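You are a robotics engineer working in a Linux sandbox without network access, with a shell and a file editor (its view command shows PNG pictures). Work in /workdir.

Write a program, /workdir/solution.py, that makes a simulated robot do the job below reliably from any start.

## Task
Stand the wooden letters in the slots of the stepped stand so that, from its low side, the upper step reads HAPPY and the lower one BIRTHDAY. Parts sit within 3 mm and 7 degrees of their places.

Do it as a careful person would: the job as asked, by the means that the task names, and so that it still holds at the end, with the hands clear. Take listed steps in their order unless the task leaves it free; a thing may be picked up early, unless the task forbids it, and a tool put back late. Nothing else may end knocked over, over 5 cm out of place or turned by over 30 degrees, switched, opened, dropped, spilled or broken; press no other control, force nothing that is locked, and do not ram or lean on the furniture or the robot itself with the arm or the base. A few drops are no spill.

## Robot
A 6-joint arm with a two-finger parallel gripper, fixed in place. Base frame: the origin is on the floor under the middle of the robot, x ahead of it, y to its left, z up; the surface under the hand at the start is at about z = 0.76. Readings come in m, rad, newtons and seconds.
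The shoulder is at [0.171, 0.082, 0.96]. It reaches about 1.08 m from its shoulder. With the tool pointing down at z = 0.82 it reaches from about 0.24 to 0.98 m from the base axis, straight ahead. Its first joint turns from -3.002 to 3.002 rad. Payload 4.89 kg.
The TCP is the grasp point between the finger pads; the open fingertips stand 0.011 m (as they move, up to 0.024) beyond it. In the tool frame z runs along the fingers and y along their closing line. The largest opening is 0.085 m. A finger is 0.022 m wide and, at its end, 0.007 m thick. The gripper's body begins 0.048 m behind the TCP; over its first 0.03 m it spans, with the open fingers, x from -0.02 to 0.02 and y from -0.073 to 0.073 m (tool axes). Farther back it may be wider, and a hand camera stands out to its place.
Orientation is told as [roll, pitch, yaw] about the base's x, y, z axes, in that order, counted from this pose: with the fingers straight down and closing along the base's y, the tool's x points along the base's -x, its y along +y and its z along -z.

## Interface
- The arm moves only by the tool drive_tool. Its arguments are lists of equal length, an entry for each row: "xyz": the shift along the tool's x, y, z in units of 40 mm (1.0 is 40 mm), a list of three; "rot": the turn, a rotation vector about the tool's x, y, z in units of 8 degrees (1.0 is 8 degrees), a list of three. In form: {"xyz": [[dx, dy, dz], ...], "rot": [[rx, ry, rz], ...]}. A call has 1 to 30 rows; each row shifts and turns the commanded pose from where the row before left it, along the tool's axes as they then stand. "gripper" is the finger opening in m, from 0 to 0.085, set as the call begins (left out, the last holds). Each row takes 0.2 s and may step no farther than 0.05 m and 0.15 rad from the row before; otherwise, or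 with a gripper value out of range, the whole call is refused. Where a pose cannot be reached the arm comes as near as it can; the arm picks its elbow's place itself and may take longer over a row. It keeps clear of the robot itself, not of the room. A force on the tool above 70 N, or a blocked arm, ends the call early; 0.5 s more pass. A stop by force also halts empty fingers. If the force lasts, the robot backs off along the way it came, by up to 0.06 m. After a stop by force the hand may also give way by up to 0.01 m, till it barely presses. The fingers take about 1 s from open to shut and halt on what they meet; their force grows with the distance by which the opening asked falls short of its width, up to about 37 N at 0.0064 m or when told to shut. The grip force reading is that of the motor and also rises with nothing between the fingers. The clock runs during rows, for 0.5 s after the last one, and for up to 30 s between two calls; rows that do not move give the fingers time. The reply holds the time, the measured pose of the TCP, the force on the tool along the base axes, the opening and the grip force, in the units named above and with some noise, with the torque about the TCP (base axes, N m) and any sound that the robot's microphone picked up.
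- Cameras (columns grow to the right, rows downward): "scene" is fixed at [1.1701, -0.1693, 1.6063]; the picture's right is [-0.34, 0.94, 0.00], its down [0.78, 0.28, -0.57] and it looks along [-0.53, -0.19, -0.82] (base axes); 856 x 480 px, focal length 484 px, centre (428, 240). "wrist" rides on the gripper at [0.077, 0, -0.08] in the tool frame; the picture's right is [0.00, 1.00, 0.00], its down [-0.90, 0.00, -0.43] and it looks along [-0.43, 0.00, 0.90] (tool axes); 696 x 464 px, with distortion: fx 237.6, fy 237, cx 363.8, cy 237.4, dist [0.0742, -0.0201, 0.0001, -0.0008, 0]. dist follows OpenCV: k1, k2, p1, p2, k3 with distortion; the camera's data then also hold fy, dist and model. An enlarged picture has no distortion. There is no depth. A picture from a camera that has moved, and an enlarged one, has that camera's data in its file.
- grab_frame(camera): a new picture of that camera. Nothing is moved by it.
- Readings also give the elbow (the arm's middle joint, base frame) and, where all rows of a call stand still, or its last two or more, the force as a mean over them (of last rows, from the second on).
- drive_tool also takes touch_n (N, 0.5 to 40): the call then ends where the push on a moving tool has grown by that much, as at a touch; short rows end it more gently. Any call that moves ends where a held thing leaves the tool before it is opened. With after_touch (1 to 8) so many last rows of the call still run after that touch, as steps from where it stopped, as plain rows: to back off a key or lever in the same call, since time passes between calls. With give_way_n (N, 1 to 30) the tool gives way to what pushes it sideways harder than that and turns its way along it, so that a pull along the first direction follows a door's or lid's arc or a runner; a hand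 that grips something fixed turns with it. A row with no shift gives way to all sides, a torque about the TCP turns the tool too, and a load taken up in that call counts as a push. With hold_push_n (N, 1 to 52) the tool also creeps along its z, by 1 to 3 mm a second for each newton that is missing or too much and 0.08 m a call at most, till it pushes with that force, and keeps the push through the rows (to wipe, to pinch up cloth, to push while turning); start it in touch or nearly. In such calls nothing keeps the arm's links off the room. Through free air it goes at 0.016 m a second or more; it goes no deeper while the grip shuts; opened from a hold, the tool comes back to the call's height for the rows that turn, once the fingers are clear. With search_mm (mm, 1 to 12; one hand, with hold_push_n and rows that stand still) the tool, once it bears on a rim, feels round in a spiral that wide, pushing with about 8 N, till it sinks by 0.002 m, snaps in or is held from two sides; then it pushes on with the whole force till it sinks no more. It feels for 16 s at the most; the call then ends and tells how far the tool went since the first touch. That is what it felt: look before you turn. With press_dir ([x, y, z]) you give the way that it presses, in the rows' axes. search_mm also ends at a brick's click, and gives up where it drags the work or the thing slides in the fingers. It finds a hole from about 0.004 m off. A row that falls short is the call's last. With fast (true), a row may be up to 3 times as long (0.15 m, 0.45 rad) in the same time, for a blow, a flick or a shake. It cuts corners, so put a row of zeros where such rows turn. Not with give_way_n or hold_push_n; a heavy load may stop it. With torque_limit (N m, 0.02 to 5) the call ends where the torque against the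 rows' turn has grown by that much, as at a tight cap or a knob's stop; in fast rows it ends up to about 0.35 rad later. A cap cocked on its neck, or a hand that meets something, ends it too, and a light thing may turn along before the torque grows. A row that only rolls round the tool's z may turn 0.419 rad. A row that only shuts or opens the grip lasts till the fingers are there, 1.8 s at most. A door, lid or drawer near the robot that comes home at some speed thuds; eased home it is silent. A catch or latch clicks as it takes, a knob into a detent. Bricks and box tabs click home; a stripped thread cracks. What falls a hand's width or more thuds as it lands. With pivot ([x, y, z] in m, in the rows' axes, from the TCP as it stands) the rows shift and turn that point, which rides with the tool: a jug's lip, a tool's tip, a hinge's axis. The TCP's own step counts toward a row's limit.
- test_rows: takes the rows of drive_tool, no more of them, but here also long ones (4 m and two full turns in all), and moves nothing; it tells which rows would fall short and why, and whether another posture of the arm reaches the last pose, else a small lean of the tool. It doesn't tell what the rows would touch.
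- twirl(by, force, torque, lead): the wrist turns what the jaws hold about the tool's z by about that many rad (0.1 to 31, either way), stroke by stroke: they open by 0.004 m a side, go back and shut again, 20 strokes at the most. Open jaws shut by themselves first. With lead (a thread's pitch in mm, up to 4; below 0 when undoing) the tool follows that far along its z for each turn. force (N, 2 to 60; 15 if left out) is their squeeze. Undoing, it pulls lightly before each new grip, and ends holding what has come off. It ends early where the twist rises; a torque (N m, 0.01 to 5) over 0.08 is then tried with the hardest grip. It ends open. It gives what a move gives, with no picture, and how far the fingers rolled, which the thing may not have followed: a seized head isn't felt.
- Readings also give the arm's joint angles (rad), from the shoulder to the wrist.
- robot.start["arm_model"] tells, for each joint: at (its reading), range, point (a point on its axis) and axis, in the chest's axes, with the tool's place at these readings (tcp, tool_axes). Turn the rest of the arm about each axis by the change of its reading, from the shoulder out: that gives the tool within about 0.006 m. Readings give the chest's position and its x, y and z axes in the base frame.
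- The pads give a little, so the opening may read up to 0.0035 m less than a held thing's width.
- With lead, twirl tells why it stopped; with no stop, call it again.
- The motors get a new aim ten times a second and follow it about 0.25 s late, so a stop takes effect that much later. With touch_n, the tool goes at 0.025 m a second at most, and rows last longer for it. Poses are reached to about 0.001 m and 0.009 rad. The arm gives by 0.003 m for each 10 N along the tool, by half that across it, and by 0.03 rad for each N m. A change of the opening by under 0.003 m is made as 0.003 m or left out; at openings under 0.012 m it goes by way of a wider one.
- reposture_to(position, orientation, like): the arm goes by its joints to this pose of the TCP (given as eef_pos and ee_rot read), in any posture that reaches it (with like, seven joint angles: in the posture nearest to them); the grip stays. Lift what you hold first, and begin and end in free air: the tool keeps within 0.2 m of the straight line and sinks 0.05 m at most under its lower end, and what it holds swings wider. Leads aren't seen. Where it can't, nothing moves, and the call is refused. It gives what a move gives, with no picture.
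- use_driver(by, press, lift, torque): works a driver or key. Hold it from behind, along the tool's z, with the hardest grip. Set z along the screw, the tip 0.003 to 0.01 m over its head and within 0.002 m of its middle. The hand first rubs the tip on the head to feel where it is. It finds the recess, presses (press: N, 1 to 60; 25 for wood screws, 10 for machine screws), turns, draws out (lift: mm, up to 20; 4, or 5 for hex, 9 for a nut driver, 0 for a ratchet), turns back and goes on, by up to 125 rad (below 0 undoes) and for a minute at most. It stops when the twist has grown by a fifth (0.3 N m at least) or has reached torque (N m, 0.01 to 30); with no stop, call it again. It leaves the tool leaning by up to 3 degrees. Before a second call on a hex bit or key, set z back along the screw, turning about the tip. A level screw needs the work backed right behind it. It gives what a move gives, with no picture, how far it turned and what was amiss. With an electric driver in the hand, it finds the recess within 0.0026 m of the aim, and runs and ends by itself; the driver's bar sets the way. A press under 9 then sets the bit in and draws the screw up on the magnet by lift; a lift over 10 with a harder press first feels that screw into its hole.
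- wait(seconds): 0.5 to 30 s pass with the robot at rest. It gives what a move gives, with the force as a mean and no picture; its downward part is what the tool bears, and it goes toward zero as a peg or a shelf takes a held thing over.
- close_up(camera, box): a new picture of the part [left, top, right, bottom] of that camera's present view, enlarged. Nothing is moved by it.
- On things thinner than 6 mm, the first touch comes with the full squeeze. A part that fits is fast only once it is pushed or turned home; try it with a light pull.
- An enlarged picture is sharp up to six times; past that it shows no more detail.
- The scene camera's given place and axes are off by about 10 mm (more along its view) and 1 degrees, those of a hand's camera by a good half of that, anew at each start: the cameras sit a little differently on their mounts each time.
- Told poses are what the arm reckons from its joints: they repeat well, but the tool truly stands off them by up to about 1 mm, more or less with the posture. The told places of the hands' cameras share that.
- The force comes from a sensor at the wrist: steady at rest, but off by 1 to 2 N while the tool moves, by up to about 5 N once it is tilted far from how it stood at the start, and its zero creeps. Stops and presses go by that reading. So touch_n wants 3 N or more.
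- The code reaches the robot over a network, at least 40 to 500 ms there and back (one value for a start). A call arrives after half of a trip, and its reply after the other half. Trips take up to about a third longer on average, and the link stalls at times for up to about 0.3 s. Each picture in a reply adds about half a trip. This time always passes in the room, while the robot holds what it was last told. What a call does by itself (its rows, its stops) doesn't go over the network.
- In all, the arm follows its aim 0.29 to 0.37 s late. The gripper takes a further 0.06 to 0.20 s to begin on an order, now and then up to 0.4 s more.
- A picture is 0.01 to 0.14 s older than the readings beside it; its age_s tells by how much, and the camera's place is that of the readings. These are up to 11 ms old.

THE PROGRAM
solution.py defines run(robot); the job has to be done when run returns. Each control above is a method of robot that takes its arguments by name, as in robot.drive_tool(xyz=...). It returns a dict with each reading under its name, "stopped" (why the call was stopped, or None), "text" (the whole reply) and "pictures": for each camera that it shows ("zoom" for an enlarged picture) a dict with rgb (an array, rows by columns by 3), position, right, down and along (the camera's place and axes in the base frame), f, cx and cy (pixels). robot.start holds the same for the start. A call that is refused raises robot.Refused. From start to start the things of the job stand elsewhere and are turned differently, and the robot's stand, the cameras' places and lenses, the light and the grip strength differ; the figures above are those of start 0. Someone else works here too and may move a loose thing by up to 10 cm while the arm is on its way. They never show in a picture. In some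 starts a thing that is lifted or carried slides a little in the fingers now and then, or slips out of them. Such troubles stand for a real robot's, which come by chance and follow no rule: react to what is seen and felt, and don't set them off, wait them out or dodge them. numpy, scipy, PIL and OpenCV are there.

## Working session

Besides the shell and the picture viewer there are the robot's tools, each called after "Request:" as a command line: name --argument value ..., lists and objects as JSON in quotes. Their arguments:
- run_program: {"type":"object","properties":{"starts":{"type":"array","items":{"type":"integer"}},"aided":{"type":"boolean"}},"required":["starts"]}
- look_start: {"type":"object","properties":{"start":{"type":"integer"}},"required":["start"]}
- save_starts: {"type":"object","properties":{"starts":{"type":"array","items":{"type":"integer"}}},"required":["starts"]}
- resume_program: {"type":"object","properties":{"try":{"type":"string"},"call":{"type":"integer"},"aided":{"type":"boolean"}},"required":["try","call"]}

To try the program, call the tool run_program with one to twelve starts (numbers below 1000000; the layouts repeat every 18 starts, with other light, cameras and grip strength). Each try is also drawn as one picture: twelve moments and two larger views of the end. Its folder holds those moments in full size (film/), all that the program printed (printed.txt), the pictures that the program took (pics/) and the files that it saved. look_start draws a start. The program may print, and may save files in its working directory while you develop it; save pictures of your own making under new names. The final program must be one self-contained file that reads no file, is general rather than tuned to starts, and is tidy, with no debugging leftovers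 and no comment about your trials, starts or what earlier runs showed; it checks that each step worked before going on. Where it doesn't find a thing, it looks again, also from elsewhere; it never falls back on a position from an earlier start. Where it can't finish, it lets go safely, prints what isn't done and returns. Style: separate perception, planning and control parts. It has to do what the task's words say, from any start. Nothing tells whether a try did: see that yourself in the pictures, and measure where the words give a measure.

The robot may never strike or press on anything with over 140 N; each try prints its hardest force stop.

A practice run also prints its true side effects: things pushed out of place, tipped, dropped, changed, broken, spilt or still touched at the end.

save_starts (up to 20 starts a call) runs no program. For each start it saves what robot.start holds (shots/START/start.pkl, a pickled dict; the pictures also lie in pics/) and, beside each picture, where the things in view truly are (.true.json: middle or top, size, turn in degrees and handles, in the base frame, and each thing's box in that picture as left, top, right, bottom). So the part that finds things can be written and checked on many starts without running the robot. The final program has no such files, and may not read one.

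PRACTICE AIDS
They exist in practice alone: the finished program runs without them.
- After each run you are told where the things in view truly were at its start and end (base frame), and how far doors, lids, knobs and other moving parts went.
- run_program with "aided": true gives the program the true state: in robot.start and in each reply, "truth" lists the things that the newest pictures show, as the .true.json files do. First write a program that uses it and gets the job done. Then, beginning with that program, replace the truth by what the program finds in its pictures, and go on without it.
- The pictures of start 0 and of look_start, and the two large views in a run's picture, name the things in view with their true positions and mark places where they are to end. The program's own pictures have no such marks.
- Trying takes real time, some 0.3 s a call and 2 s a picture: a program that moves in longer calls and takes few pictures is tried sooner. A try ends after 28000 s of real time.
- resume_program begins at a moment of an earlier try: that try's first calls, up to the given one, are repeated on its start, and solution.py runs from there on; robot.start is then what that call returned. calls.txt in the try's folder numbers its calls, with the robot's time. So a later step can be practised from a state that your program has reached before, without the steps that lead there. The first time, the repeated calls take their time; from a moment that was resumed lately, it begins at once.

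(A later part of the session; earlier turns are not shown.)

```bash
cd /workdir && sed -n 30,80p src/15_world.py; cat src/25_stand.py src/35_letters.py
```

```text
@dataclass
class World:
    """What is known of the table: the stand's pose, the letters, other things as points, and the table's outline."""
    stand: np.ndarray
    letters: list = field(default_factory=list)
    lost: list = field(default_factory=lambda: [Letter(slot.glyph) for slot in SLOTS])
    clutter: cKDTree = None
    outline: np.ndarray = None

    @property
    def table_z(self):
        return self.stand[2, 3]

    def stand_boxes(self):
        return [box.placed(self.stand) for box in STAND_BOXES]

    def letter_boxes(self, without=None):
        return [letter.box for letter in self.letters if letter is not without]

    def boxes(self, without=None):
        return self.stand_boxes() + self.letter_boxes(without)

    def loose(self):
        return [letter for letter in self.letters if letter.slot is None]

    def missing(self):
        return [letter.glyph for letter in self.lost]

    def lose(self, letter):
        self.letters.remove(letter)
        self.lost.append(letter)

    def add(self, sighting):
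        """Takes a sighting for one of the lost letters of its kind."""
        letter = self.lost.pop(self.missing().index(sighting.glyph))
        letter.pose, letter.confirmed = sighting.pose, sighting.confirmed
        self.letters.append(letter)
        self.note_seat(letter)

    def open_slots(self):
        return [slot for slot in SLOTS if all(letter.slot is not slot for letter in self.letters)]

    def note_seat(self, letter):
        """Notes the slot that a letter sits in, if it is one of its own and it reads the right way round."""
        letter.slot = None
        for slot, seat in self.seats(letter.glyph, self.open_slots()):
            apart = np.linalg.norm(apply(seat, LETTER_MIDDLE) - letter.middle)
            if apart < 3.5 * MM and pose_gap(seat, letter.pose)[1] < 6 * DEG:
                letter.slot, letter.pose = slot, seat


def peaks(scores, spacing, count):
    """Indices of the highest local maxima."""
    found = np.argwhere((scores == ndimage.maximum_filter(scores, spacing)) & (scores > scores.min()))
    return found[np.argsort(-scores[tuple(found.T)])[:count]]


def dark_bars(view, count=3):
    """Poses at which the picture has a dark bar of the stand's size with brighter table on all four sides."""
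    cell = 6 * MM
    ticks = np.arange(-1.3, 1.3, cell)
    plane = grid(ticks, ticks, [TABLE_Z + 0.04])[:, :, 0]
    pixels = view.project(plane)
    red = np.log(sample(view.smooth[..., 0], pixels) + 10)
    known = view.clear_at(pixels) & (abs(np.linalg.norm(plane[..., :2], axis=2) - 0.75) < 0.55)
    middle, found = (len(ticks) - 1) / 2, []
    for yaw in np.arange(0, 180, 4):
        rotation = cv2.getRotationMatrix2D((middle, middle), -float(yaw), 1)
        value, weight = (cv2.warpAffine(np.float32(a), rotation, red.shape) for a in (red * known, known))

        def mean(length, width, along=0, across=0, unknown=np.nan):
            size = (round(width / cell), round(length / cell))
            share = cv2.blur(weight, size)
            means = np.where(share > 0.5, cv2.blur(value, size) / (share + 1e-6), unknown)
            return np.roll(means, (round(along / cell), round(across / cell)), (0, 1))

        inner = np.max([mean(0.11, 0.065, along, unknown=9) for along in (-0.115, 0, 0.115)], 0)
        sides = np.minimum(mean(0.3, 0.03, 0, 0.085, 0), mean(0.3, 0.03, 0, -0.085, 0))
        ends = np.minimum(mean(0.03, 0.07, 0.22, 0, 4.5), mean(0.03, 0.07, -0.22, 0, 4.5))
        contrast = np.minimum(sides - inner, 0.8) + np.minimum(ends - inner, 0.8) + 0.2 * (sides + ends - 2 * inner)
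        for index in peaks(contrast, 21, count):
            spot = turn(UP * yaw * DEG) @ np.append((index - middle) * cell, 0) + ticks.mean()
            found.append((contrast[tuple(index)], flat_pose(*spot[:2], TABLE_Z, yaw * DEG)))
    return best_distinct(found, count, 0.06, np.inf)


def stand_support(pose, views, others=()):
    """How well the pictures bear out the stand. Only its crosswise edges tell a shift along its length."""
    crosswise = np.mean(edge_matches(STAND_CROSSWISE, pose, views, others) + [0.6] * 5)
    return min(edge_support(STAND, pose, views, others), crosswise + 0.1)


def search_stand(views, guess, reach, turns_deg, spread=ON_TABLE, others=()):
    """How well the pictures bear out the stand near a guess, and its pose there."""
    shifts, tries = shifts_within(reach, 3 * MM), []
    for angle in turns_deg:
        pose = guess @ flat_pose(0, 0, 0, angle * DEG)
        fit = edge_fit(STAND, pose, shifts, views, others)
        tries += [(fit[i], shifted(pose, shifts[i])) for i in np.argsort(-fit)[:6]]
    poses = [align(STAND, pose, views, spread, (3, 2, 1.5, 1, 0.7, 0.5), others)
             for pose in best_distinct(tries, 4, 5 * MM, 2 * DEG)]
    return max(((stand_support(pose, views, others), pose) for pose in poses), key=score_of)


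UNCALIBRATED = np.array([0.02, 0.02, 0.01, 0.015, 0.015, 0.3])
NUDGED = np.array([0.004, 0.004, 0.0003, 0.001, 0.001, 0.02])


def follow_stand(views, world):
    """How well the pictures bear out the stand at or close to its last known pose, and its pose there."""
    others = world.letter_boxes()
    pose = align(STAND, world.stand, views, NUDGED / 2, (1.5, 1, 0.7, 0.5), others)
    support = stand_support(pose, views, others)
    if support < 0.65:
        better, elsewhere = search_stand(views, world.stand, 12 * MM, (-2, 0, 2), NUDGED, others)
        if better > support + 0.08:
            return better, elsewhere
    return support, pose


def find_stand(view):
    """Looks for the stand anywhere in one picture."""
    turns = [side + angle for side in (0, 180) for angle in np.arange(-7.5, 8, 1.5)]
    return max((search_stand([view], bar, 0.033, turns, UNCALIBRATED) for bar in dark_bars(view)),
               key=score_of, default=(0.0, None))


def calibrate(views, guess):
    """Finds how the hand's camera sits from views of the stand taken all round. Returns the stand's pose."""
    corners = np.vstack([box.corners() for box in STAND_BOXES])
    sightings = []
    for view in views:
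        support, pose = search_stand([view], guess, 0.036, np.arange(-4.5, 5, 1.5), UNCALIBRATED)
        sightings.append(view.project(apply(pose, corners)) if support > 0.45 else None)
    spread = np.array([0.05, 0.05, 0.002, 0.001, 0.001, 0.1] + [0.006] * 3 + [0.01] * 3)

    def misses(step):
        views[0].mount.offset = make_pose(turn(step[9:]), step[6:9])
        points = apply(nudged(guess, STAND.middle, step), corners)
        return np.concatenate([step / spread] + [(view.project(points) - seen).ravel()
                                                 for view, seen in zip(views, sightings) if seen is not None])

    step = least_squares(misses, np.zeros(12), x_scale=spread, loss="soft_l1").x
    misses(step)
    return align(STAND, nudged(guess, STAND.middle, step), views, spread[:6], (2, 1.5, 1, 0.7, 0.5, 0.5),
                 mount_spread=spread[6:])


def table_colour(views, stand):
    """The colour that the table round the stand has in these pictures."""
    points = apply(stand, grid(np.arange(-0.3, 0.3, 0.008), np.arange(-0.14, 0.1, 0.008), [0]).reshape(-1, 3))
    boxes = [box.grown(0.015).placed(stand) for box in STAND_BOXES]
    colours = [sample(view.smooth, view.project(points)[None])[0][view.shows(points, boxes)] for view in views]
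    return np.median(np.vstack(colours), 0)


# Likenesses from which a letter is taken to be there, and the pixels per metre of a close view.
LIKELY, CERTAIN, SHARP = 0.5, 0.68, 1200
ANY_POSE = np.array([0.01, 0.01, 0.01, 0.2, 0.2, 0.2])


def paint_fit(shape, pose, shifts, views, others=()):
    """How much of the letter's painted surface has its colour in the pictures under each shift."""
    total, count = np.zeros(len(shifts)), 0
    for view in views:
        points = apply(pose, shape.paint[shape.sees(shape.paint, apply(inverse(pose), view.eye))])
        points = points[view.shows(points, others)]
        total += view.chance_of(shape.glyph, shifted_pixels(view, points, shifts)).sum(1)
        count += len(points)
    return total / max(count, 30)


def likeness(shape, pose, views, others=()):
    """How well the pictures bear out a letter at this pose by edges and colour, from 0 to 1."""
    paint = paint_fit(shape, pose, np.zeros((1, 3)), views, others)[0]
    return edge_support(shape, pose, views, others) * min(1.0, paint / 0.45) ** 0.5


def best_views(views, point, others=(), count=4):
    """The sharpest views of a point, from directions as different as can be had."""
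    around = point + 0.02 * np.vstack([np.eye(3), -np.eye(3)])
    left, chosen = [view for view in views if view.shows(around, others).mean() > 0.6], []

    def worth(view):
        apart = [np.linalg.norm(unit(view.eye - point) - unit(other.eye - point)) for other in chosen]
        return min(view.scale_at(point), 2500) * (0.05 + min(apart + [0.5]))

    while left and len(chosen) < count:
        chosen.append(max(left, key=worth))
        left = [view for view in left if np.linalg.norm(view.eye - chosen[-1].eye) > 0.03]
    return chosen


def near(boxes, point, distance=0.2):
    return [box for box in boxes if np.linalg.norm(box.pose[:3, 3] - point) < distance + box.half.max()]


def search_letter(shape, poses, shifts, views, spread, others=(), axes=np.eye(3), keep=4):
    """Tries each pose under each shift and fits the best of them. Returns the highest likeness and its pose."""
    tries = []
    for pose in poses:
        fit = edge_fit(shape, pose, shifts, views, others) + 0.3 * paint_fit(shape, pose, shifts, views, others)
        tries.append((fit.max(), shifted(pose, shifts[fit.argmax()])))
    fitted = [align(shape, seed, views, spread, (2.5, 2, 1.5, 1, 0.7, 0.5), others, axes)
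              for seed in best_distinct(tries, keep, np.inf, 17 * DEG)]
    return max(((likeness(shape, pose, views, others), pose) for pose in fitted), key=score_of)


def both_ways(glyph, pose):
    """The pose, and its mirror image if the letter looks different from behind."""
    return [pose] if glyph in SYMMETRIC else [pose, pose @ HALF_TURN]


def look_alikes(pose):
    """The pose, and those in which the painted part of a letter takes up the same room."""
    glyph_middle = UP * (FOOT + HEIGHT) / 2
    return [pose] + [nudged(pose, glyph_middle, np.r_[0, 0, 0, axis * np.pi]) for axis in pose[:3, :3].T]


def table_area(centre, reach, cell):
    ticks = np.arange(-reach, reach, cell)
    return grid(centre[0] + ticks, centre[1] + ticks, [centre[2]])[:, :, 0]


def in_the_open(area, world):
    """Which points of the area lie on the table and clear of the other things on it."""
    faces = ConvexHull(world.outline).equations
    return ((area[..., :2] @ faces[:, :2].T + faces[:, 2]).max(2) < 0.02) & (world.clutter.query(area)[0] > 7 * MM)


def colour_contrast(glyph, views, area, heights, world):
    """For each height over the area, how much more the letter's colour shows there than round about. Known things
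    are left out where they may hide that height, and so are known letters of the same colour."""
    points = area.reshape(-1, 3)
    twins = [letter.box for letter in world.letters if letter.glyph == glyph]
    tops = [(box.corners()[:, 2].max() - world.table_z, box) for box in world.boxes()]
    total, weight = np.zeros((2, len(heights), len(points)), np.float32)
    for view, (level, height) in product(views, enumerate(heights)):
        pixels = shifted_pixels(view, points, UP[None] * height)[0]
        clear = view.clear_at(pixels, twins + [box for top, box in tops if top > height + 0.03])
        clear = clear * np.float32(min(view.focal / 500, 1))
        total[level] += clear * view.chance_of(glyph, pixels)
        weight[level] += clear
    votes = (total / (weight + 0.5)).reshape(-1, *area.shape[:2])
    across = np.array([0, 1, 1]) / (area[1, 0, 0] - area[0, 0, 0])
    return ndimage.gaussian_filter(votes, 7 * MM * across) - 1.5 * ndimage.gaussian_filter(votes, 30 * MM * across)


def sighting(glyph, pose, views):
    """A letter as it was seen. One that has fallen counts as confirmed only if it was seen from close by."""
    letter = Letter(glyph, pose)
    letter.confirmed = letter.upright or sum(view.scale_at(letter.middle) > SHARP for view in views) > 1
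    return letter


def standing_sightings(glyph, views, area, world):
    """Letters of this kind that seem to stand on the table: (likeness, letter)."""
    contrast = colour_contrast(glyph, views, area, (0.022, 0.038, 0.054), world).mean(0)
    for x, y in peaks(contrast, 9, 1 + 2 * world.missing().count(glyph)):
        others = near(world.boxes(), area[x, y])
        chosen = best_views(views, area[x, y] + LETTER_MIDDLE, others)
        if len(chosen) > 1 and contrast[x, y] > 0.08:
            poses = [flat_pose(*area[x, y], yaw * DEG) for yaw in range(0, 180 if glyph in SYMMETRIC else 360, 10)]
            score, pose = search_letter(SHAPES[glyph], poses, shifts_within(0.018, 2 * MM), chosen, ON_TABLE, others)
            yield score, sighting(glyph, pose, chosen)


def seated_sightings(glyph, views, _area, world):
    """Letters of this kind that seem to stand in any of the open slots, either way round: (likeness, letter)."""
    shape, rises = SHAPES[glyph], np.outer(np.arange(0, 13, 1.5) * MM, UP)
    for seat in [slot.seat(world.stand) for slot in world.open_slots()]:
        others = near(world.boxes(), seat[:3, 3])
        chosen = best_views(views, apply(seat, LETTER_MIDDLE + UP * SLOT_DEPTH), others)
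        if len(chosen) > 1 and paint_fit(shape, seat, rises, chosen, others).max() > 0.2:
            score, pose = search_letter(shape, both_ways(glyph, seat), rises, chosen, ANY_POSE * 0.1, others)
            yield score, sighting(glyph, pose, chosen)


@lru_cache
def attitudes():
    """Rotations spread over all the ways that a letter can lie, those square to the table among them."""
    rotations = []
    for slant in np.arange(0, 181, 15) * DEG:
        around = max(1, 4 * round(6 * np.sin(slant)))
        rotations += [(yaw, slant, roll) for roll in np.arange(around) * 2 * np.pi / around
                      for yaw in np.arange(0, 360, 15) * DEG]
    return Rotation.from_euler("ZYZ", rotations).as_matrix()


def colour_poses(shape, spot, views, others, count=150):
    """The poses round a spot in which most of the letter's body falls on its colour and the space next to it not."""
    body = shape.paint[::4] - shape.paint.mean(0)
    halo = LETTER_BOX.grown(4 * MM).skin(16 * MM) - shape.paint.mean(0)
    weights = np.r_[np.full(len(body), 1 / len(body)), np.full(len(halo), -0.5 / len(halo))]
    ticks = np.arange(-30, 31) * 2 * MM
    cube = spot + grid(ticks, ticks, ticks).reshape(-1, 3)
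    shown = [(view.shows(cube, others), view.chance_of(shape.glyph, view.project(cube))) for view in views]
    votes = sum(seen * chance for seen, chance in shown) / (sum(seen for seen, _ in shown) + 0.3)
    votes = votes.reshape((len(ticks),) * 3) ** 2
    turned = np.vstack([body, halo]) @ attitudes().transpose(0, 2, 1)
    shifts = shifts_within(8 * MM, 4 * MM, np.array([-8, -4, 0, 4, 8]) * MM)
    fits = []
    for shift in shifts:
        cells = np.int32((turned + shift) / (2 * MM) + 30.5).clip(0, 60)
        fits.append(votes[cells[..., 0], cells[..., 1], cells[..., 2]] @ weights)
    fits = np.array(fits)
    return [make_pose(attitudes()[i], spot + shifts[fits[:, i].argmax()] - attitudes()[i] @ shape.paint.mean(0))
            for i in np.argsort(-fits.max(0))[:count]]


def put_to_rest(shape, pose, table_z):
    """The poses close to this one in which the letter lies or stands squarely on the table."""
    for normal, depth in shape.rests:
        facing = pose[:3, :3] @ normal
        level = nudged(pose, LETTER_MIDDLE, np.r_[0, 0, 0, np.cross(facing, -UP)])
        height = apply(level, normal * depth)[2] - table_z
        if facing[2] < -np.cos(12 * DEG) and abs(height) < 6 * MM:
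            yield raised(level, -height)


def settle(shape, guess, views, world, others):
    """The likeness and pose of a letter about here, whichever way round, given that it rests on the table or
    leans on something."""
    _, pose = search_letter(shape, look_alikes(guess), shifts_within(4 * MM, 2 * MM), views, ANY_POSE * 0.2, others)
    fits = [(0.0, pose)]
    for rest in put_to_rest(shape, pose, world.table_z):
        rest = align(shape, rest, views, ON_TABLE, (1.5, 1, 0.7, 0.5), others)
        fits.append((likeness(shape, rest, views, others), rest))
    body = apply(pose, shape.paint)
    sunk = np.mean([box.holds(body) for box in world.stand_boxes()], 1).max()
    if (others and box_gap(stacked([LETTER_BOX.placed(pose)]), stacked(others)) < 3 * MM and sunk < 0.3
            and apply(pose, shape.points)[:, 2].min() > world.table_z - 3 * MM):
        fits.append((likeness(shape, pose, views, others) - 0.04, pose))
    return max(fits, key=score_of)


def fallen_sightings(glyph, views, area, world):
    """Letters of this kind that seem to lie or lean anywhere over the area: (likeness, letter)."""
    shape, heights = SHAPES[glyph], np.arange(0.002, 0.135, 0.006)
    contrast = colour_contrast(glyph, views, area, heights, world)
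    contrast = ndimage.gaussian_filter1d(contrast, 1.0, 0, mode="nearest")
    by_stand = world.stand_boxes()[0].grown(0.03).holds(area)
    contrast *= in_the_open(area, world) & (by_stand | (heights < 0.05)[:, None, None])
    for level, x, y in peaks(contrast, (11, 11, 11), 2 + world.missing().count(glyph)):
        spot = area[x, y] + UP * max(heights[level], 8 * MM)
        others = near(world.boxes(), spot, 0.12)
        chosen = best_views(views, spot, others)
        if len(chosen) > 1 and contrast[level, x, y] > 0.06:
            shifts = shifts_within(4 * MM, 2 * MM, np.arange(-4, 5, 2) * MM)
            _, pose = search_letter(shape, colour_poses(shape, spot, chosen, others), shifts, chosen, ANY_POSE,
                                    others, keep=10)
            score, pose = settle(shape, pose, chosen, world, others)
            yield score, sighting(glyph, pose, chosen)


def find_missing(world, views, area, searches):
    """Adds the likeliest sightings of missing letters to the world, as far as there is room for them."""
    def add_above(least):
        for score, seen in sorted(sightings, key=score_of, reverse=True):
            if score > least and seen.glyph in world.missing() and all(
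                    np.linalg.norm(seen.middle - other.middle) > 13 * MM for other in world.letters):
                world.add(seen)

    sightings = []
    for search in searches:
        sightings += [entry for glyph in sorted(set(world.missing())) for entry in search(glyph, views, area, world)]
        add_above(CERTAIN)
    add_above(LIKELY)


def recheck_letter(letter, views, world):
    """The likeness and pose of a letter where it was last seen, from several sides."""
    return settle(letter.shape, letter.pose, views, world, near(world.boxes(letter), letter.middle))


def refine_letter(letter, view, others):
    """The likeness and pose of a letter that may stand a little aside of where it was last seen."""
    poses = [nudged(letter.pose, LETTER_MIDDLE, np.r_[0, 0, 0, UP * angle * DEG]) for angle in range(-12, 13, 4)]
    return search_letter(letter.shape, poses, shifts_within(9 * MM, MM), [view], ON_TABLE, near(others, letter.middle))


def refine_along(letter, direction, distances_mm, view, others):
    """The likeness and pose of a letter that is guided by the pads or a slot and may have slid one way."""
    sideways = unit(np.cross(direction, np.eye(3)[abs(direction).argmin()]))
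    axes = np.column_stack([sideways, np.cross(direction, sideways), direction])
    others, spread = near(others, letter.middle), np.array([0.3 * MM, 0.3 * MM, 2 * MM, 0.002, 0.002, 0.002])
    fits = [search_letter(letter.shape, [letter.pose], np.outer(distances, direction) * MM, [view], spread, others, axes)
            for distances in ((-0.5, 0, 0.5), np.arange(*distances_mm, 0.5))]
    return fits[int(fits[1][0] > fits[0][0] + 0.03)]
```

```bash
cd /workdir && cat src/40_clutter.py src/50_kin.py src/55_plan.py
```

```text
def carve(views, area, heights, known):
    """For each height over the area: in how many views bare table lies behind it, and in how many something else."""
    bare, other = np.zeros((2, len(heights), *area.shape[:2]), np.int16)
    for view in views:
        wood = surface_odds()[SURFACES.index("table")][view.colours] > 128
        label = np.where(ndimage.binary_erosion(wood, np.ones((3, 3))), 1, np.where(wood, 0, 2))
        label[view.cover(view.in_the_way + known)] = 0
        label = np.pad(label[1:-1, 1:-1], 1)
        pixels = shifted_pixels(view, area.reshape(-1, 3), np.outer(heights, UP))
        cells = np.int32(np.clip(pixels + 0.5, 0, view.size - 1))
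        seen = label[cells[..., 1], cells[..., 0]].reshape(bare.shape)
        bare += seen == 1
        other += seen == 2
    return bare, other


def column_heights(solid, flared_layers=8):
    """How many layers high things stand over each cell, with a margin. Low things may flare out like a bowl."""
    def tidied(layers, margin):
        layers = ndimage.grey_opening(ndimage.grey_closing(layers, 2), 4)
        return ndimage.grey_dilation(layers, footprint=np.hypot(*np.mgrid[-2:3, -2:3]) < margin)

    layer, flared = ndimage.binary_opening(solid[0], np.ones((3, 3))), np.zeros(solid.shape[1:], int)
    for level in range(flared_layers):
        layer = solid[level] & ndimage.binary_dilation(layer)
        flared[layer] = level + 1
    return np.maximum(tidied(np.cumprod(solid, 0).sum(0), 2.3), tidied(flared, 1.5))


def glass_rings(views, area):
    """Large circles on the table, as the rims of glass covers make them: centre and radius."""
    cell, points = area[1, 0, 0] - area[0, 0, 0], area.reshape(-1, 3)
    lines, weight = np.zeros((8, len(points)), np.float32), np.zeros(len(points), np.float32)
    for view in views:
        pixels = view.project(points)
        seen = np.flatnonzero(view.clear_at(pixels))
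        dx, dy = (view.project(points[seen] + step) - pixels[seen] for step in np.eye(3)[:2] * MM)
        sharpness = np.minimum(np.linalg.norm(dx, axis=1) * np.linalg.norm(dy, axis=1), 1)
        weight[seen] += sharpness
        for k, angle in enumerate(np.arange(8) * np.pi / 8):
            run = dy * np.cos(angle) - dx * np.sin(angle)
            lines[k, seen] += sharpness * view.edge_scores(pixels[seen], run[:, ::-1] * (-1, 1))
    lines = np.clip(lines / (weight + 0.3), 0, 0.15).reshape(8, *area.shape[:2])
    radii = np.arange(0.07, 0.2, cell / 2)
    votes = np.zeros((len(radii), *area.shape[:2]), np.float32)
    for (i, radius), angle in product(enumerate(radii), np.arange(64) * np.pi / 32):
        offset = np.round(radius / cell * np.array([np.cos(angle), np.sin(angle)])).astype(int)
        votes[i] += np.roll(lines[round(angle * 8 / np.pi) % 8], -offset, (0, 1)) / 64 / 0.15
    return [(area[x, y], radii[i]) for i, x, y in peaks(votes, (99, 41, 41), 8) if votes[i, x, y] > 0.8]


def map_table(views, world):
    """Gives the world the table's outline, and points that fill whatever else stands on the table."""
    area, heights = table_area(world.stand[:3, 3], 0.8, 8 * MM), np.arange(0, 0.26, 0.012)
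    bare, other = carve(views, area, heights, [box.grown(4 * MM) for box in world.boxes()])
    wood = bare[0] > other[0]
    patches, _ = ndimage.label(ndimage.binary_opening(wood & (bare[0] >= 2), np.ones((3, 3))))
    table = patches == np.bincount(patches[patches > 0], minlength=2).argmax()
    hull = cv2.convexHull(np.int32(np.argwhere(table)[:, ::-1]))
    on_table = cv2.fillConvexPoly(np.zeros(table.shape, np.uint8), hull, 1) > 0
    world.outline = np.float32(area[hull[:, 0, 1], hull[:, 0, 0], :2])

    layers = column_heights((bare == 0) & (other >= 2) & ndimage.binary_erosion(on_table, iterations=2))
    points = [area[layers > level] + UP * height for level, height in enumerate(heights)]
    for centre, radius in glass_rings(views, table_area(world.stand[:3, 3], 0.66, 3 * MM)):
        distance = np.linalg.norm(area - centre, axis=2)
        if wood[distance < 0.9 * radius].mean() > 0.6 and all(
                np.linalg.norm(box.pose[:2, 3] - centre[:2]) > radius for box in world.boxes()):
            angles = np.arange(0, 2 * np.pi, 6 * MM / radius)
            rim = centre + radius * np.column_stack([np.cos(angles), np.sin(angles), 0 * angles])
            disc = np.vstack([rim, area[distance < radius]])
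            points += [disc + UP * height for height in np.linspace(0, 1.4 * radius, 24)]
    world.clutter = cKDTree(np.vstack(points + [[(0, 0, 0)]]))


# ======================================================================================
# Planning
# ======================================================================================

class Kinematics:
    """Closed-form joint angles of the arm in its elbow-up posture."""
    MIN_ELBOW, MAX_ROLL, MAX_SWING = 0.1, 3.0, 2.0
    SPARE = 0.12

    def __init__(self, start):
        model, chest = start["arm_model"], np.array(start["chest position"])
        points, axes = np.array(model["point"]) + chest, np.array(model["axis"])
        self.base = points[0]
        self.upper = np.linalg.norm(np.cross(points[3] - points[1], axes[1]))
        self.fore = np.linalg.norm(np.cross(points[4] - points[3], axes[1]))
        self.side = (points[5] - points[0]) @ axes[1]
        self.wrist = abs((points[6] - points[5]) @ axes[5])
        self.hand = (model["tcp"] + chest - points[5]) @ axes[6]

    def solve(self, pose, spare=0.0):
        """Swing of the first joint, roll of the last, and points along wrist and forearm. None if the pose is out
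        of reach, or leaves a joint less travel than is to be kept spare."""
        x, z = pose[:3, 0], pose[:3, 2]
        centre = pose[:3, 3] - self.hand * z - self.base
        distance = np.hypot(*centre[:2])
        if distance < 0.28 + spare / 6:
            return None
        swing = np.arctan2(centre[1], centre[0]) - np.arcsin(self.side / distance)
        ahead, left = np.array([np.cos(swing), np.sin(swing), 0]), np.array([-np.sin(swing), np.cos(swing), 0])
        link = unit(np.cross(z, left))
        end = centre - self.wrist * link
        out, up = end @ ahead, end[2]
        bend = (out ** 2 + up ** 2 - self.upper ** 2 - self.fore ** 2) / (2 * self.upper * self.fore)
        roll = np.arctan2(-x @ np.cross(z, link), -x @ link)
        if not (-0.9 + spare / 2 < bend < np.cos(self.MIN_ELBOW + spare) and abs(roll) < self.MAX_ROLL - spare
                and abs(swing) < self.MAX_SWING - spare and abs(z @ left) < 0.94 - spare / 3):
            return None
        lift = np.arctan2(out, up) - np.arctan2(self.fore * np.sqrt(1 - bend ** 2), self.upper + self.fore * bend)
        elbow = self.upper * (np.sin(lift) * ahead + np.cos(lift) * UP)
        forearm = np.linspace(out * ahead + up * UP, elbow, 5)
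        return swing, roll, self.base + np.vstack([centre, end, forearm])

    def reaches(self, *poses):
        return all(self.solve(pose, self.SPARE) is not None for pose in poses)

    def line(self, start, goal, stride, twist=0.13):
        """Poses along a straight way. The tool leans over by the shortest arc and rolls within its joint's range."""
        from_z, to_z = start[:3, 2], goal[:3, 2]
        lean = unit(np.cross(from_z, to_z)) * np.arccos(np.clip(from_z @ to_z, -1, 1))
        roll = yaw_of((turn(lean) @ start[:3, :3]).T @ goal[:3, :3])
        a, b = self.solve(start), self.solve(goal)
        if a is not None and b is not None:
            by_joints = (b[1] - a[1]) - (b[0] - a[0])
            roll += 2 * np.pi * round((by_joints - roll) / (2 * np.pi))
        shift = goal[:3, 3] - start[:3, 3]
        count = int(np.ceil(max(1, np.linalg.norm(shift) / stride, np.hypot(roll, np.linalg.norm(lean)) / twist)))
        return [make_pose(turn(lean * share) @ start[:3, :3] @ turn(UP * roll * share), start[:3, 3] + shift * share)
                for share in np.arange(1, count + 1) / count]


@dataclass(eq=False)
class Grasp:
    """The tool's pose in a letter's frame, and the width between the pads there."""
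    tool: np.ndarray
    span: float
    cost: float

    @property
    def by_faces(self):
        return self.span == THICKNESS


# Heights (mm) at which a letter can be taken by its narrow sides, and its width there; the foot is one more.
SIDE_HOLDS = {"H": [(48, 35)], "A": [], "P": [(46, 35)], "Y": [(58, 34.6)], "B": [(30, 35), (48.5, 33)],
              "I": [(57, 24.8)], "R": [(46, 35)], "T": [(57, 35)], "D": [(42, 35)]}
FOOT_HOLD = (7, 35)


@lru_cache
def grasps_of(glyph):
    """All ways to hold a letter: by its faces, ends or sides, leaning about the closing line, either way round."""
    grasps = []

    def add(closing, along, tip, span, cost):
        for y in (closing, -closing):
            axes = np.column_stack([np.cross(y, along), y, along])
            grasps.append(Grasp(make_pose(axes, tip - along * fingertip_reach(span)), span, cost))

    def add_lying(closing, down, depth, lean, anchor, span, cost):
        """For a letter that rests on the side that faces down: as deep past the anchor as the table allows."""
        along = turn(closing * lean) @ down
        free = depth - anchor @ down - 3 * MM - PAD_HALF_WIDTH * abs(np.sin(lean))
        add(closing, along, anchor + along * min(free / np.cos(lean), 12 * MM), span, cost)

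    x, y = np.eye(3)[:2]
    for lean in np.array([0, 10, -10, 20, -20, 30, -30, 40, -40, 50, -50, 60, -60]) * DEG:
        along = x * np.sin(lean) - UP * np.cos(lean)
        add(y, along, UP * 46 * MM + along * 14 * MM, THICKNESS, abs(lean))
        add(y, along, UP * 48 * MM + along * 5 * MM, THICKNESS, abs(lean) + 1)
    for (down, depth), lean in product(SHAPES[glyph].rests, np.array([0, 25, -25, 42, -42, 57, -57]) * DEG):
        for height in np.array([40, 26, 9]) * MM if not down[1] and down[2] > -0.5 else []:
            add_lying(y, down, depth, lean, UP * height, THICKNESS, 3 + 20 * abs(height - 26 * MM))
    for down, lean in product((x, -x, y, -y), np.array([0, 20, -20, 40, -40]) * DEG):
        add_lying(UP, down, abs(down) @ LETTER_BOX.half, lean, LETTER_MIDDLE, HEIGHT, 3 + abs(lean))
    holds = np.array(SIDE_HOLDS[glyph] + [FOOT_HOLD]) * MM
    for (height, span), lean in product(holds, np.arange(-150, 151, 15) * DEG):
        along = y * np.sin(lean) - UP * np.cos(lean)
        if abs(lean) < 50 * DEG and height > FOOT:
            add(x, along, UP * height + along * 9 * MM, span, 1 + abs(lean))
        if abs(lean) > 20 * DEG or glyph == "A":
            # The leading corner of the pads stays just short of the face that a lying letter rests on.
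            corner = y * np.sign(lean) * (THICKNESS / 2 - 2.5 * MM) + UP * height
            across = np.cross(x, along)
            tip = corner - across * np.sign(round(across[1] * lean, 6)) * PAD_HALF_WIDTH
            tip[2] = max(tip[2], 3 * MM + PAD_HALF_WIDTH * abs(np.sin(lean))) if along[2] < 0 else tip[2]
            add(x, along, tip, span, 1.5 + abs(abs(lean) - 45 * DEG) + (height < FOOT))
    return grasps


def lying_poses(shape):
    """The poses in which a letter lies on a face or a side, with its middle over the origin."""
    poses = []
    for normal, depth in shape.rests:
        if abs(normal[2]) < 0.5:
            rotation = turn(unit(np.cross(normal, -UP)) * np.arccos(-normal[2]))
            poses.append(make_pose(rotation, rotation @ LETTER_MIDDLE * (-1, -1, 0) + UP * depth))
    return poses


class Solid:
    """Boxes that ride with the tool."""

    def __init__(self, boxes):
        self.centres, self.axes, self.halves = stacked(boxes)
        self.skin = np.vstack([box.skin(16 * MM) for box in boxes])

    def at(self, pose):
        return apply(pose, self.centres), self.axes @ pose[:3, :3].T, self.halves


@lru_cache
def hand_solid(opening):
    return Solid(finger_boxes(opening) + HAND_BODY + CAMERA_BODY)


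@dataclass
class Move:
    """One transfer of a letter: to a slot, or, with no slot, to a free place on the table."""
    letter: Letter
    grasp: Grasp
    opening: float
    target: np.ndarray
    slot: Slot
    cost: float


class Planner:
    """Chooses which letter goes where, how it is held, and the ways there."""
    HOVER = 65 * MM
    PLAY, RELEASE = 16 * MM, 8 * MM
    LINK_RADIUS = 0.065
    LEVELS = TABLE_Z + np.array([0.125, 0.15, 0.175, 0.2, 0.24, 0.29, 0.35])

    def __init__(self, world, kinematics):
        self.world, self.kinematics = world, kinematics

    def gap(self, poses, solid, without=None):
        """The least room that a solid and the arm have at these tool poses; -1 if one is out of reach."""
        postures = [self.kinematics.solve(pose) for pose in poses]
        if any(posture is None for posture in postures):
            return -1.0
        boxes, least = stacked(self.world.boxes(without)), 0.03
        for pose, (_, _, links) in zip(poses, postures):
            skin = apply(pose, solid.skin)
            least = min(least, box_gap(solid.at(pose), boxes), skin[:, 2].min() - self.world.table_z + 3 * MM,
                        self.world.clutter.query(skin, distance_upper_bound=0.04)[0].min() - 4 * MM,
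                        self.world.clutter.query(links, distance_upper_bound=0.1)[0].min() - self.LINK_RADIUS,
                        links[:, 2].min() - self.world.table_z - 0.1 - self.LINK_RADIUS / 2)
            if least < 0:
                break
        return least

    def room_at(self, tool, span, opening, letter):
        """The room that the hand has on its way to and from a pose, both open and closed on the letter."""
        if tool[2, 2] > -np.cos(62 * DEG) or abs(tool[2, 1]) > 0.8:
            return -1.0
        way = [self.above(tool, height) for height in (0, 15 * MM, 40 * MM, self.HOVER + 10 * MM)]
        room = self.gap(way, hand_solid(opening), letter) if self.kinematics.reaches(way[0], way[-1]) else -1.0
        return room if room < 0 else min(room, self.gap(way[:2], hand_solid(span), letter))

    @staticmethod
    def above(tool, height):
        """A pose over the tool's, on the steepest line that runs along the pads."""
        return shifted(tool, unit(UP - tool[:3, 1] * tool[2, 1]) * height)

    @staticmethod
    def tightness(room):
        return np.inf if room < 1.5 * MM else 6 * MM / room

    def picks(self, letter, pose, grasps):
        """The grasps that can take a letter at this pose: cost, grasp and the opening to come down with."""
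        found = []
        for grasp in grasps:
            tool = pose @ grasp.tool
            for play, price in ((self.PLAY, 0), (self.RELEASE, 1)):
                cost = self.tightness(self.room_at(tool, grasp.span, grasp.span + play, letter))
                if cost < np.inf:
                    price += 2 * (1 + tool[2, 2]) + 4 * sum(tool[:3, 2] @ balk > 0.95 for balk in letter.balks)
                    found.append((cost + price + grasp.cost, grasp, grasp.span + play))
                if cost < 1:
                    break
        return sorted(found, key=lambda pick: pick[0])

    def best_placing(self, letter, picks, targets):
        """The cheapest move that joins one of the picks to one of the (slot, pose) targets."""
        best = None
        for cost, grasp, opening in picks:
            if best is not None and cost > best.cost:
                break
            for slot, target in targets:
                room = self.room_at(target @ grasp.tool, grasp.span, grasp.span + self.RELEASE, letter)
                total = cost + self.tightness(room)
                if total < np.inf:
                    rolls = [self.kinematics.solve(pose @ grasp.tool) for pose in (letter.pose, target)]
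                    total += 0.1 * abs(rolls[0][1] - rolls[1][1]) if rolls[0] else 0
                if total < (best.cost if best else np.inf):
                    best = Move(letter, grasp, opening, target, slot, total)
        return best

    def into_slot(self, letter, slots):
        others = [other.box for other in self.world.loose() if other is not letter]
        targets = [(slot, seat) for slot, seat in self.world.seats(letter.glyph, slots) if not others or box_gap(
            stacked([LETTER_BOX.placed(raised(seat, h)) for h in (0, HEIGHT)]), stacked(others)) > 3 * MM]
        grasps = [grasp for grasp in grasps_of(letter.glyph) if grasp.by_faces and grasp.cost < 3]
        return self.best_placing(letter, self.picks(letter, letter.pose, grasps), targets)

    def free_places(self, letter):
        """Open spots on the table within easy reach, the best first."""
        ticks = np.arange(-0.9, 0.9, 0.025)
        spots = np.stack(np.meshgrid(ticks, ticks), -1).reshape(-1, 2)
        spots = spots[abs(np.linalg.norm(spots, axis=1) - 0.66) < 0.2] + self.kinematics.base[:2]
        to_edge = np.array([cv2.pointPolygonTest(self.world.outline, tuple(spot), True) for spot in spots])
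        spots, to_edge = spots[to_edge > 0.05], to_edge[to_edge > 0.05]
        low = np.column_stack([spots, np.full(len(spots), self.world.table_z + 0.02)])
        things = cKDTree(np.vstack([box.skin(15 * MM) for box in self.world.boxes(letter)]))
        room = np.minimum(things.query(low)[0], self.world.clutter.query(low)[0] - 0.02)
        way = np.linalg.norm(low - letter.middle, axis=1) + np.linalg.norm(low - self.world.stand[:3, 3], axis=1)
        order = np.argsort(0.1 * way - np.minimum(room, 0.1) - 0.5 * np.minimum(to_edge, 0.1))
        chosen = []
        for spot in spots[order[room[order] > 0.04]]:
            if all(np.linalg.norm(spot - other) > 0.045 for other in chosen):
                chosen.append(spot)
        return chosen[:12]

    def onto_table(self, letter, picks):
        """A move that stands a letter where it can be taken by its faces, or else lays it so that it can be stood up."""
        grasps, places = grasps_of(letter.glyph), self.free_places(letter)
        ways = [([np.eye(4)], [grasp for grasp in grasps if grasp.by_faces and grasp.cost == 0])]
        if not letter.upright:
            ways.append((lying_poses(letter.shape), [grasp for grasp in grasps if grasp.tool[2, 2] < -0.55]))
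        for (rests, next_grasps), spot in product(ways, places):
            poses = [flat_pose(*spot, self.world.table_z, yaw * DEG) @ rest for yaw in range(0, 360, 30) for rest in rests]
            targets = [(None, pose) for pose in poses if self.is_handy(letter, pose, next_grasps)]
            if move := self.best_placing(letter, picks, targets):
                return move
        return None

    def is_handy(self, letter, pose, grasps):
        """Whether one of the grasps could take the letter at this pose with ease."""
        return any(self.room_at(pose @ grasp.tool, grasp.span, grasp.span + self.PLAY, letter) > 4 * MM
                   for grasp in grasps)

    def next_move(self):
        """Fills the lower step first. A letter that cannot go straight in, or blocks one, is set down elsewhere."""
        loose = self.world.loose()
        for upper in (False, True):
            slots = [slot for slot in self.world.open_slots() if slot.upper == upper]
            wanted = [letter for letter in loose if any(slot.glyph == letter.glyph for slot in slots)]
            moves = [move for letter in wanted if (move := self.into_slot(letter, slots))]
            if moves:
                return min(moves, key=lambda move: move.cost + 2 * move.letter.setbacks)
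            places = [letter.middle for letter in wanted] + [slot.seat(self.world.stand)[:3, 3] for slot in slots]
            blockers = [other for other in loose if wanted and other not in wanted
                        and any(np.linalg.norm(other.middle - place) < 0.12 for place in places)]
            for letter in sorted(wanted + blockers, key=lambda one: 3 * one.upright + one.parkings + one.setbacks):
                picks = self.picks(letter, letter.pose, grasps_of(letter.glyph))
                move = self.onto_table(letter, picks) if picks and letter.parkings < 5 else None
                if move:
                    return move
        return None

    def way_up(self, pose, level, draw_in):
        """Stations from a pose up to a level. Where the arm is too short, or if asked, they draw in towards it."""
        climb = [raised(pose, h) for h in np.linspace(0, max(0.0, level - pose[2, 3]), 12)]
        reached = [station for station in climb if self.kinematics.reaches(station)] or [pose]
        outward = (pose[:3, 3] - self.kinematics.base) * (1, 1, 0)
        if np.linalg.norm(outward) < 0.75 or (len(reached) == len(climb) and not draw_in):
            return [climb[-1]]
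        return [reached[-1], shifted(climb[-1], unit(outward) * 0.7 - outward)]

    def route(self, start, goal, opening, held=None, grip=None):
        """The lowest clear way between two tool poses: straight up, across, and straight down; None if there is none.
        A held letter comes with its pose in the tool frame."""
        solids = [hand_solid(round(opening, 3))] + ([Solid([LETTER_BOX.placed(grip)])] if held else [])
        best, most = None, 2 * MM
        for draw_in, level in product((False, True), self.LEVELS):
            stations = self.way_up(start, level, draw_in) + self.way_up(goal, level, draw_in)[::-1]
            poses = stations[:1] + [pose for a, b in zip(stations, stations[1:])
                                    for pose in self.kinematics.line(a, b, 0.02)]
            room = min(self.gap(poses, solid, held) for solid in solids)
            if room > most + MM:
                best, most = stations + [goal], room
            if room > 14 * MM:
                break
        return best

    def viewpoints(self, target, camera_in_tool, distance, count):
        """Clear tool poses from which the hand's camera sees a point at a slant, from sides as different as can be."""
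        outward = unit((target - self.kinematics.base) * (1, 1, 0))
        found = []
        for azimuth in np.arange(0, 360, 30) * DEG:
            back = turn(UP * azimuth) @ unit(UP - 0.7 * outward)
            for tilt, roll in product(np.array([0, 20, 40]) * DEG, np.array([0, 45, -45, 90, -90, 135, -135]) * DEG):
                axes = turn(np.cross(outward, UP) * tilt) @ turn(UP * (np.arctan2(*outward[1::-1]) + roll)) @ TOOL_DOWN
                tool = make_pose(axes, target + back * distance - axes @ camera_in_tool[:3, 3])
                x, y, z = apply(inverse(tool @ camera_in_tool), target)
                if (abs(x) < 0.8 * z and -0.55 * z < y < 0 and tool[2, 3] > self.world.table_z + 0.17
                        and self.kinematics.reaches(tool) and self.gap([tool], hand_solid(MAX_OPENING)) > 0.02):
                    found.append(tool)
                    break
        return [found[i] for i in sorted({round(k * len(found) / count) % len(found) for k in range(count) if found})]
```

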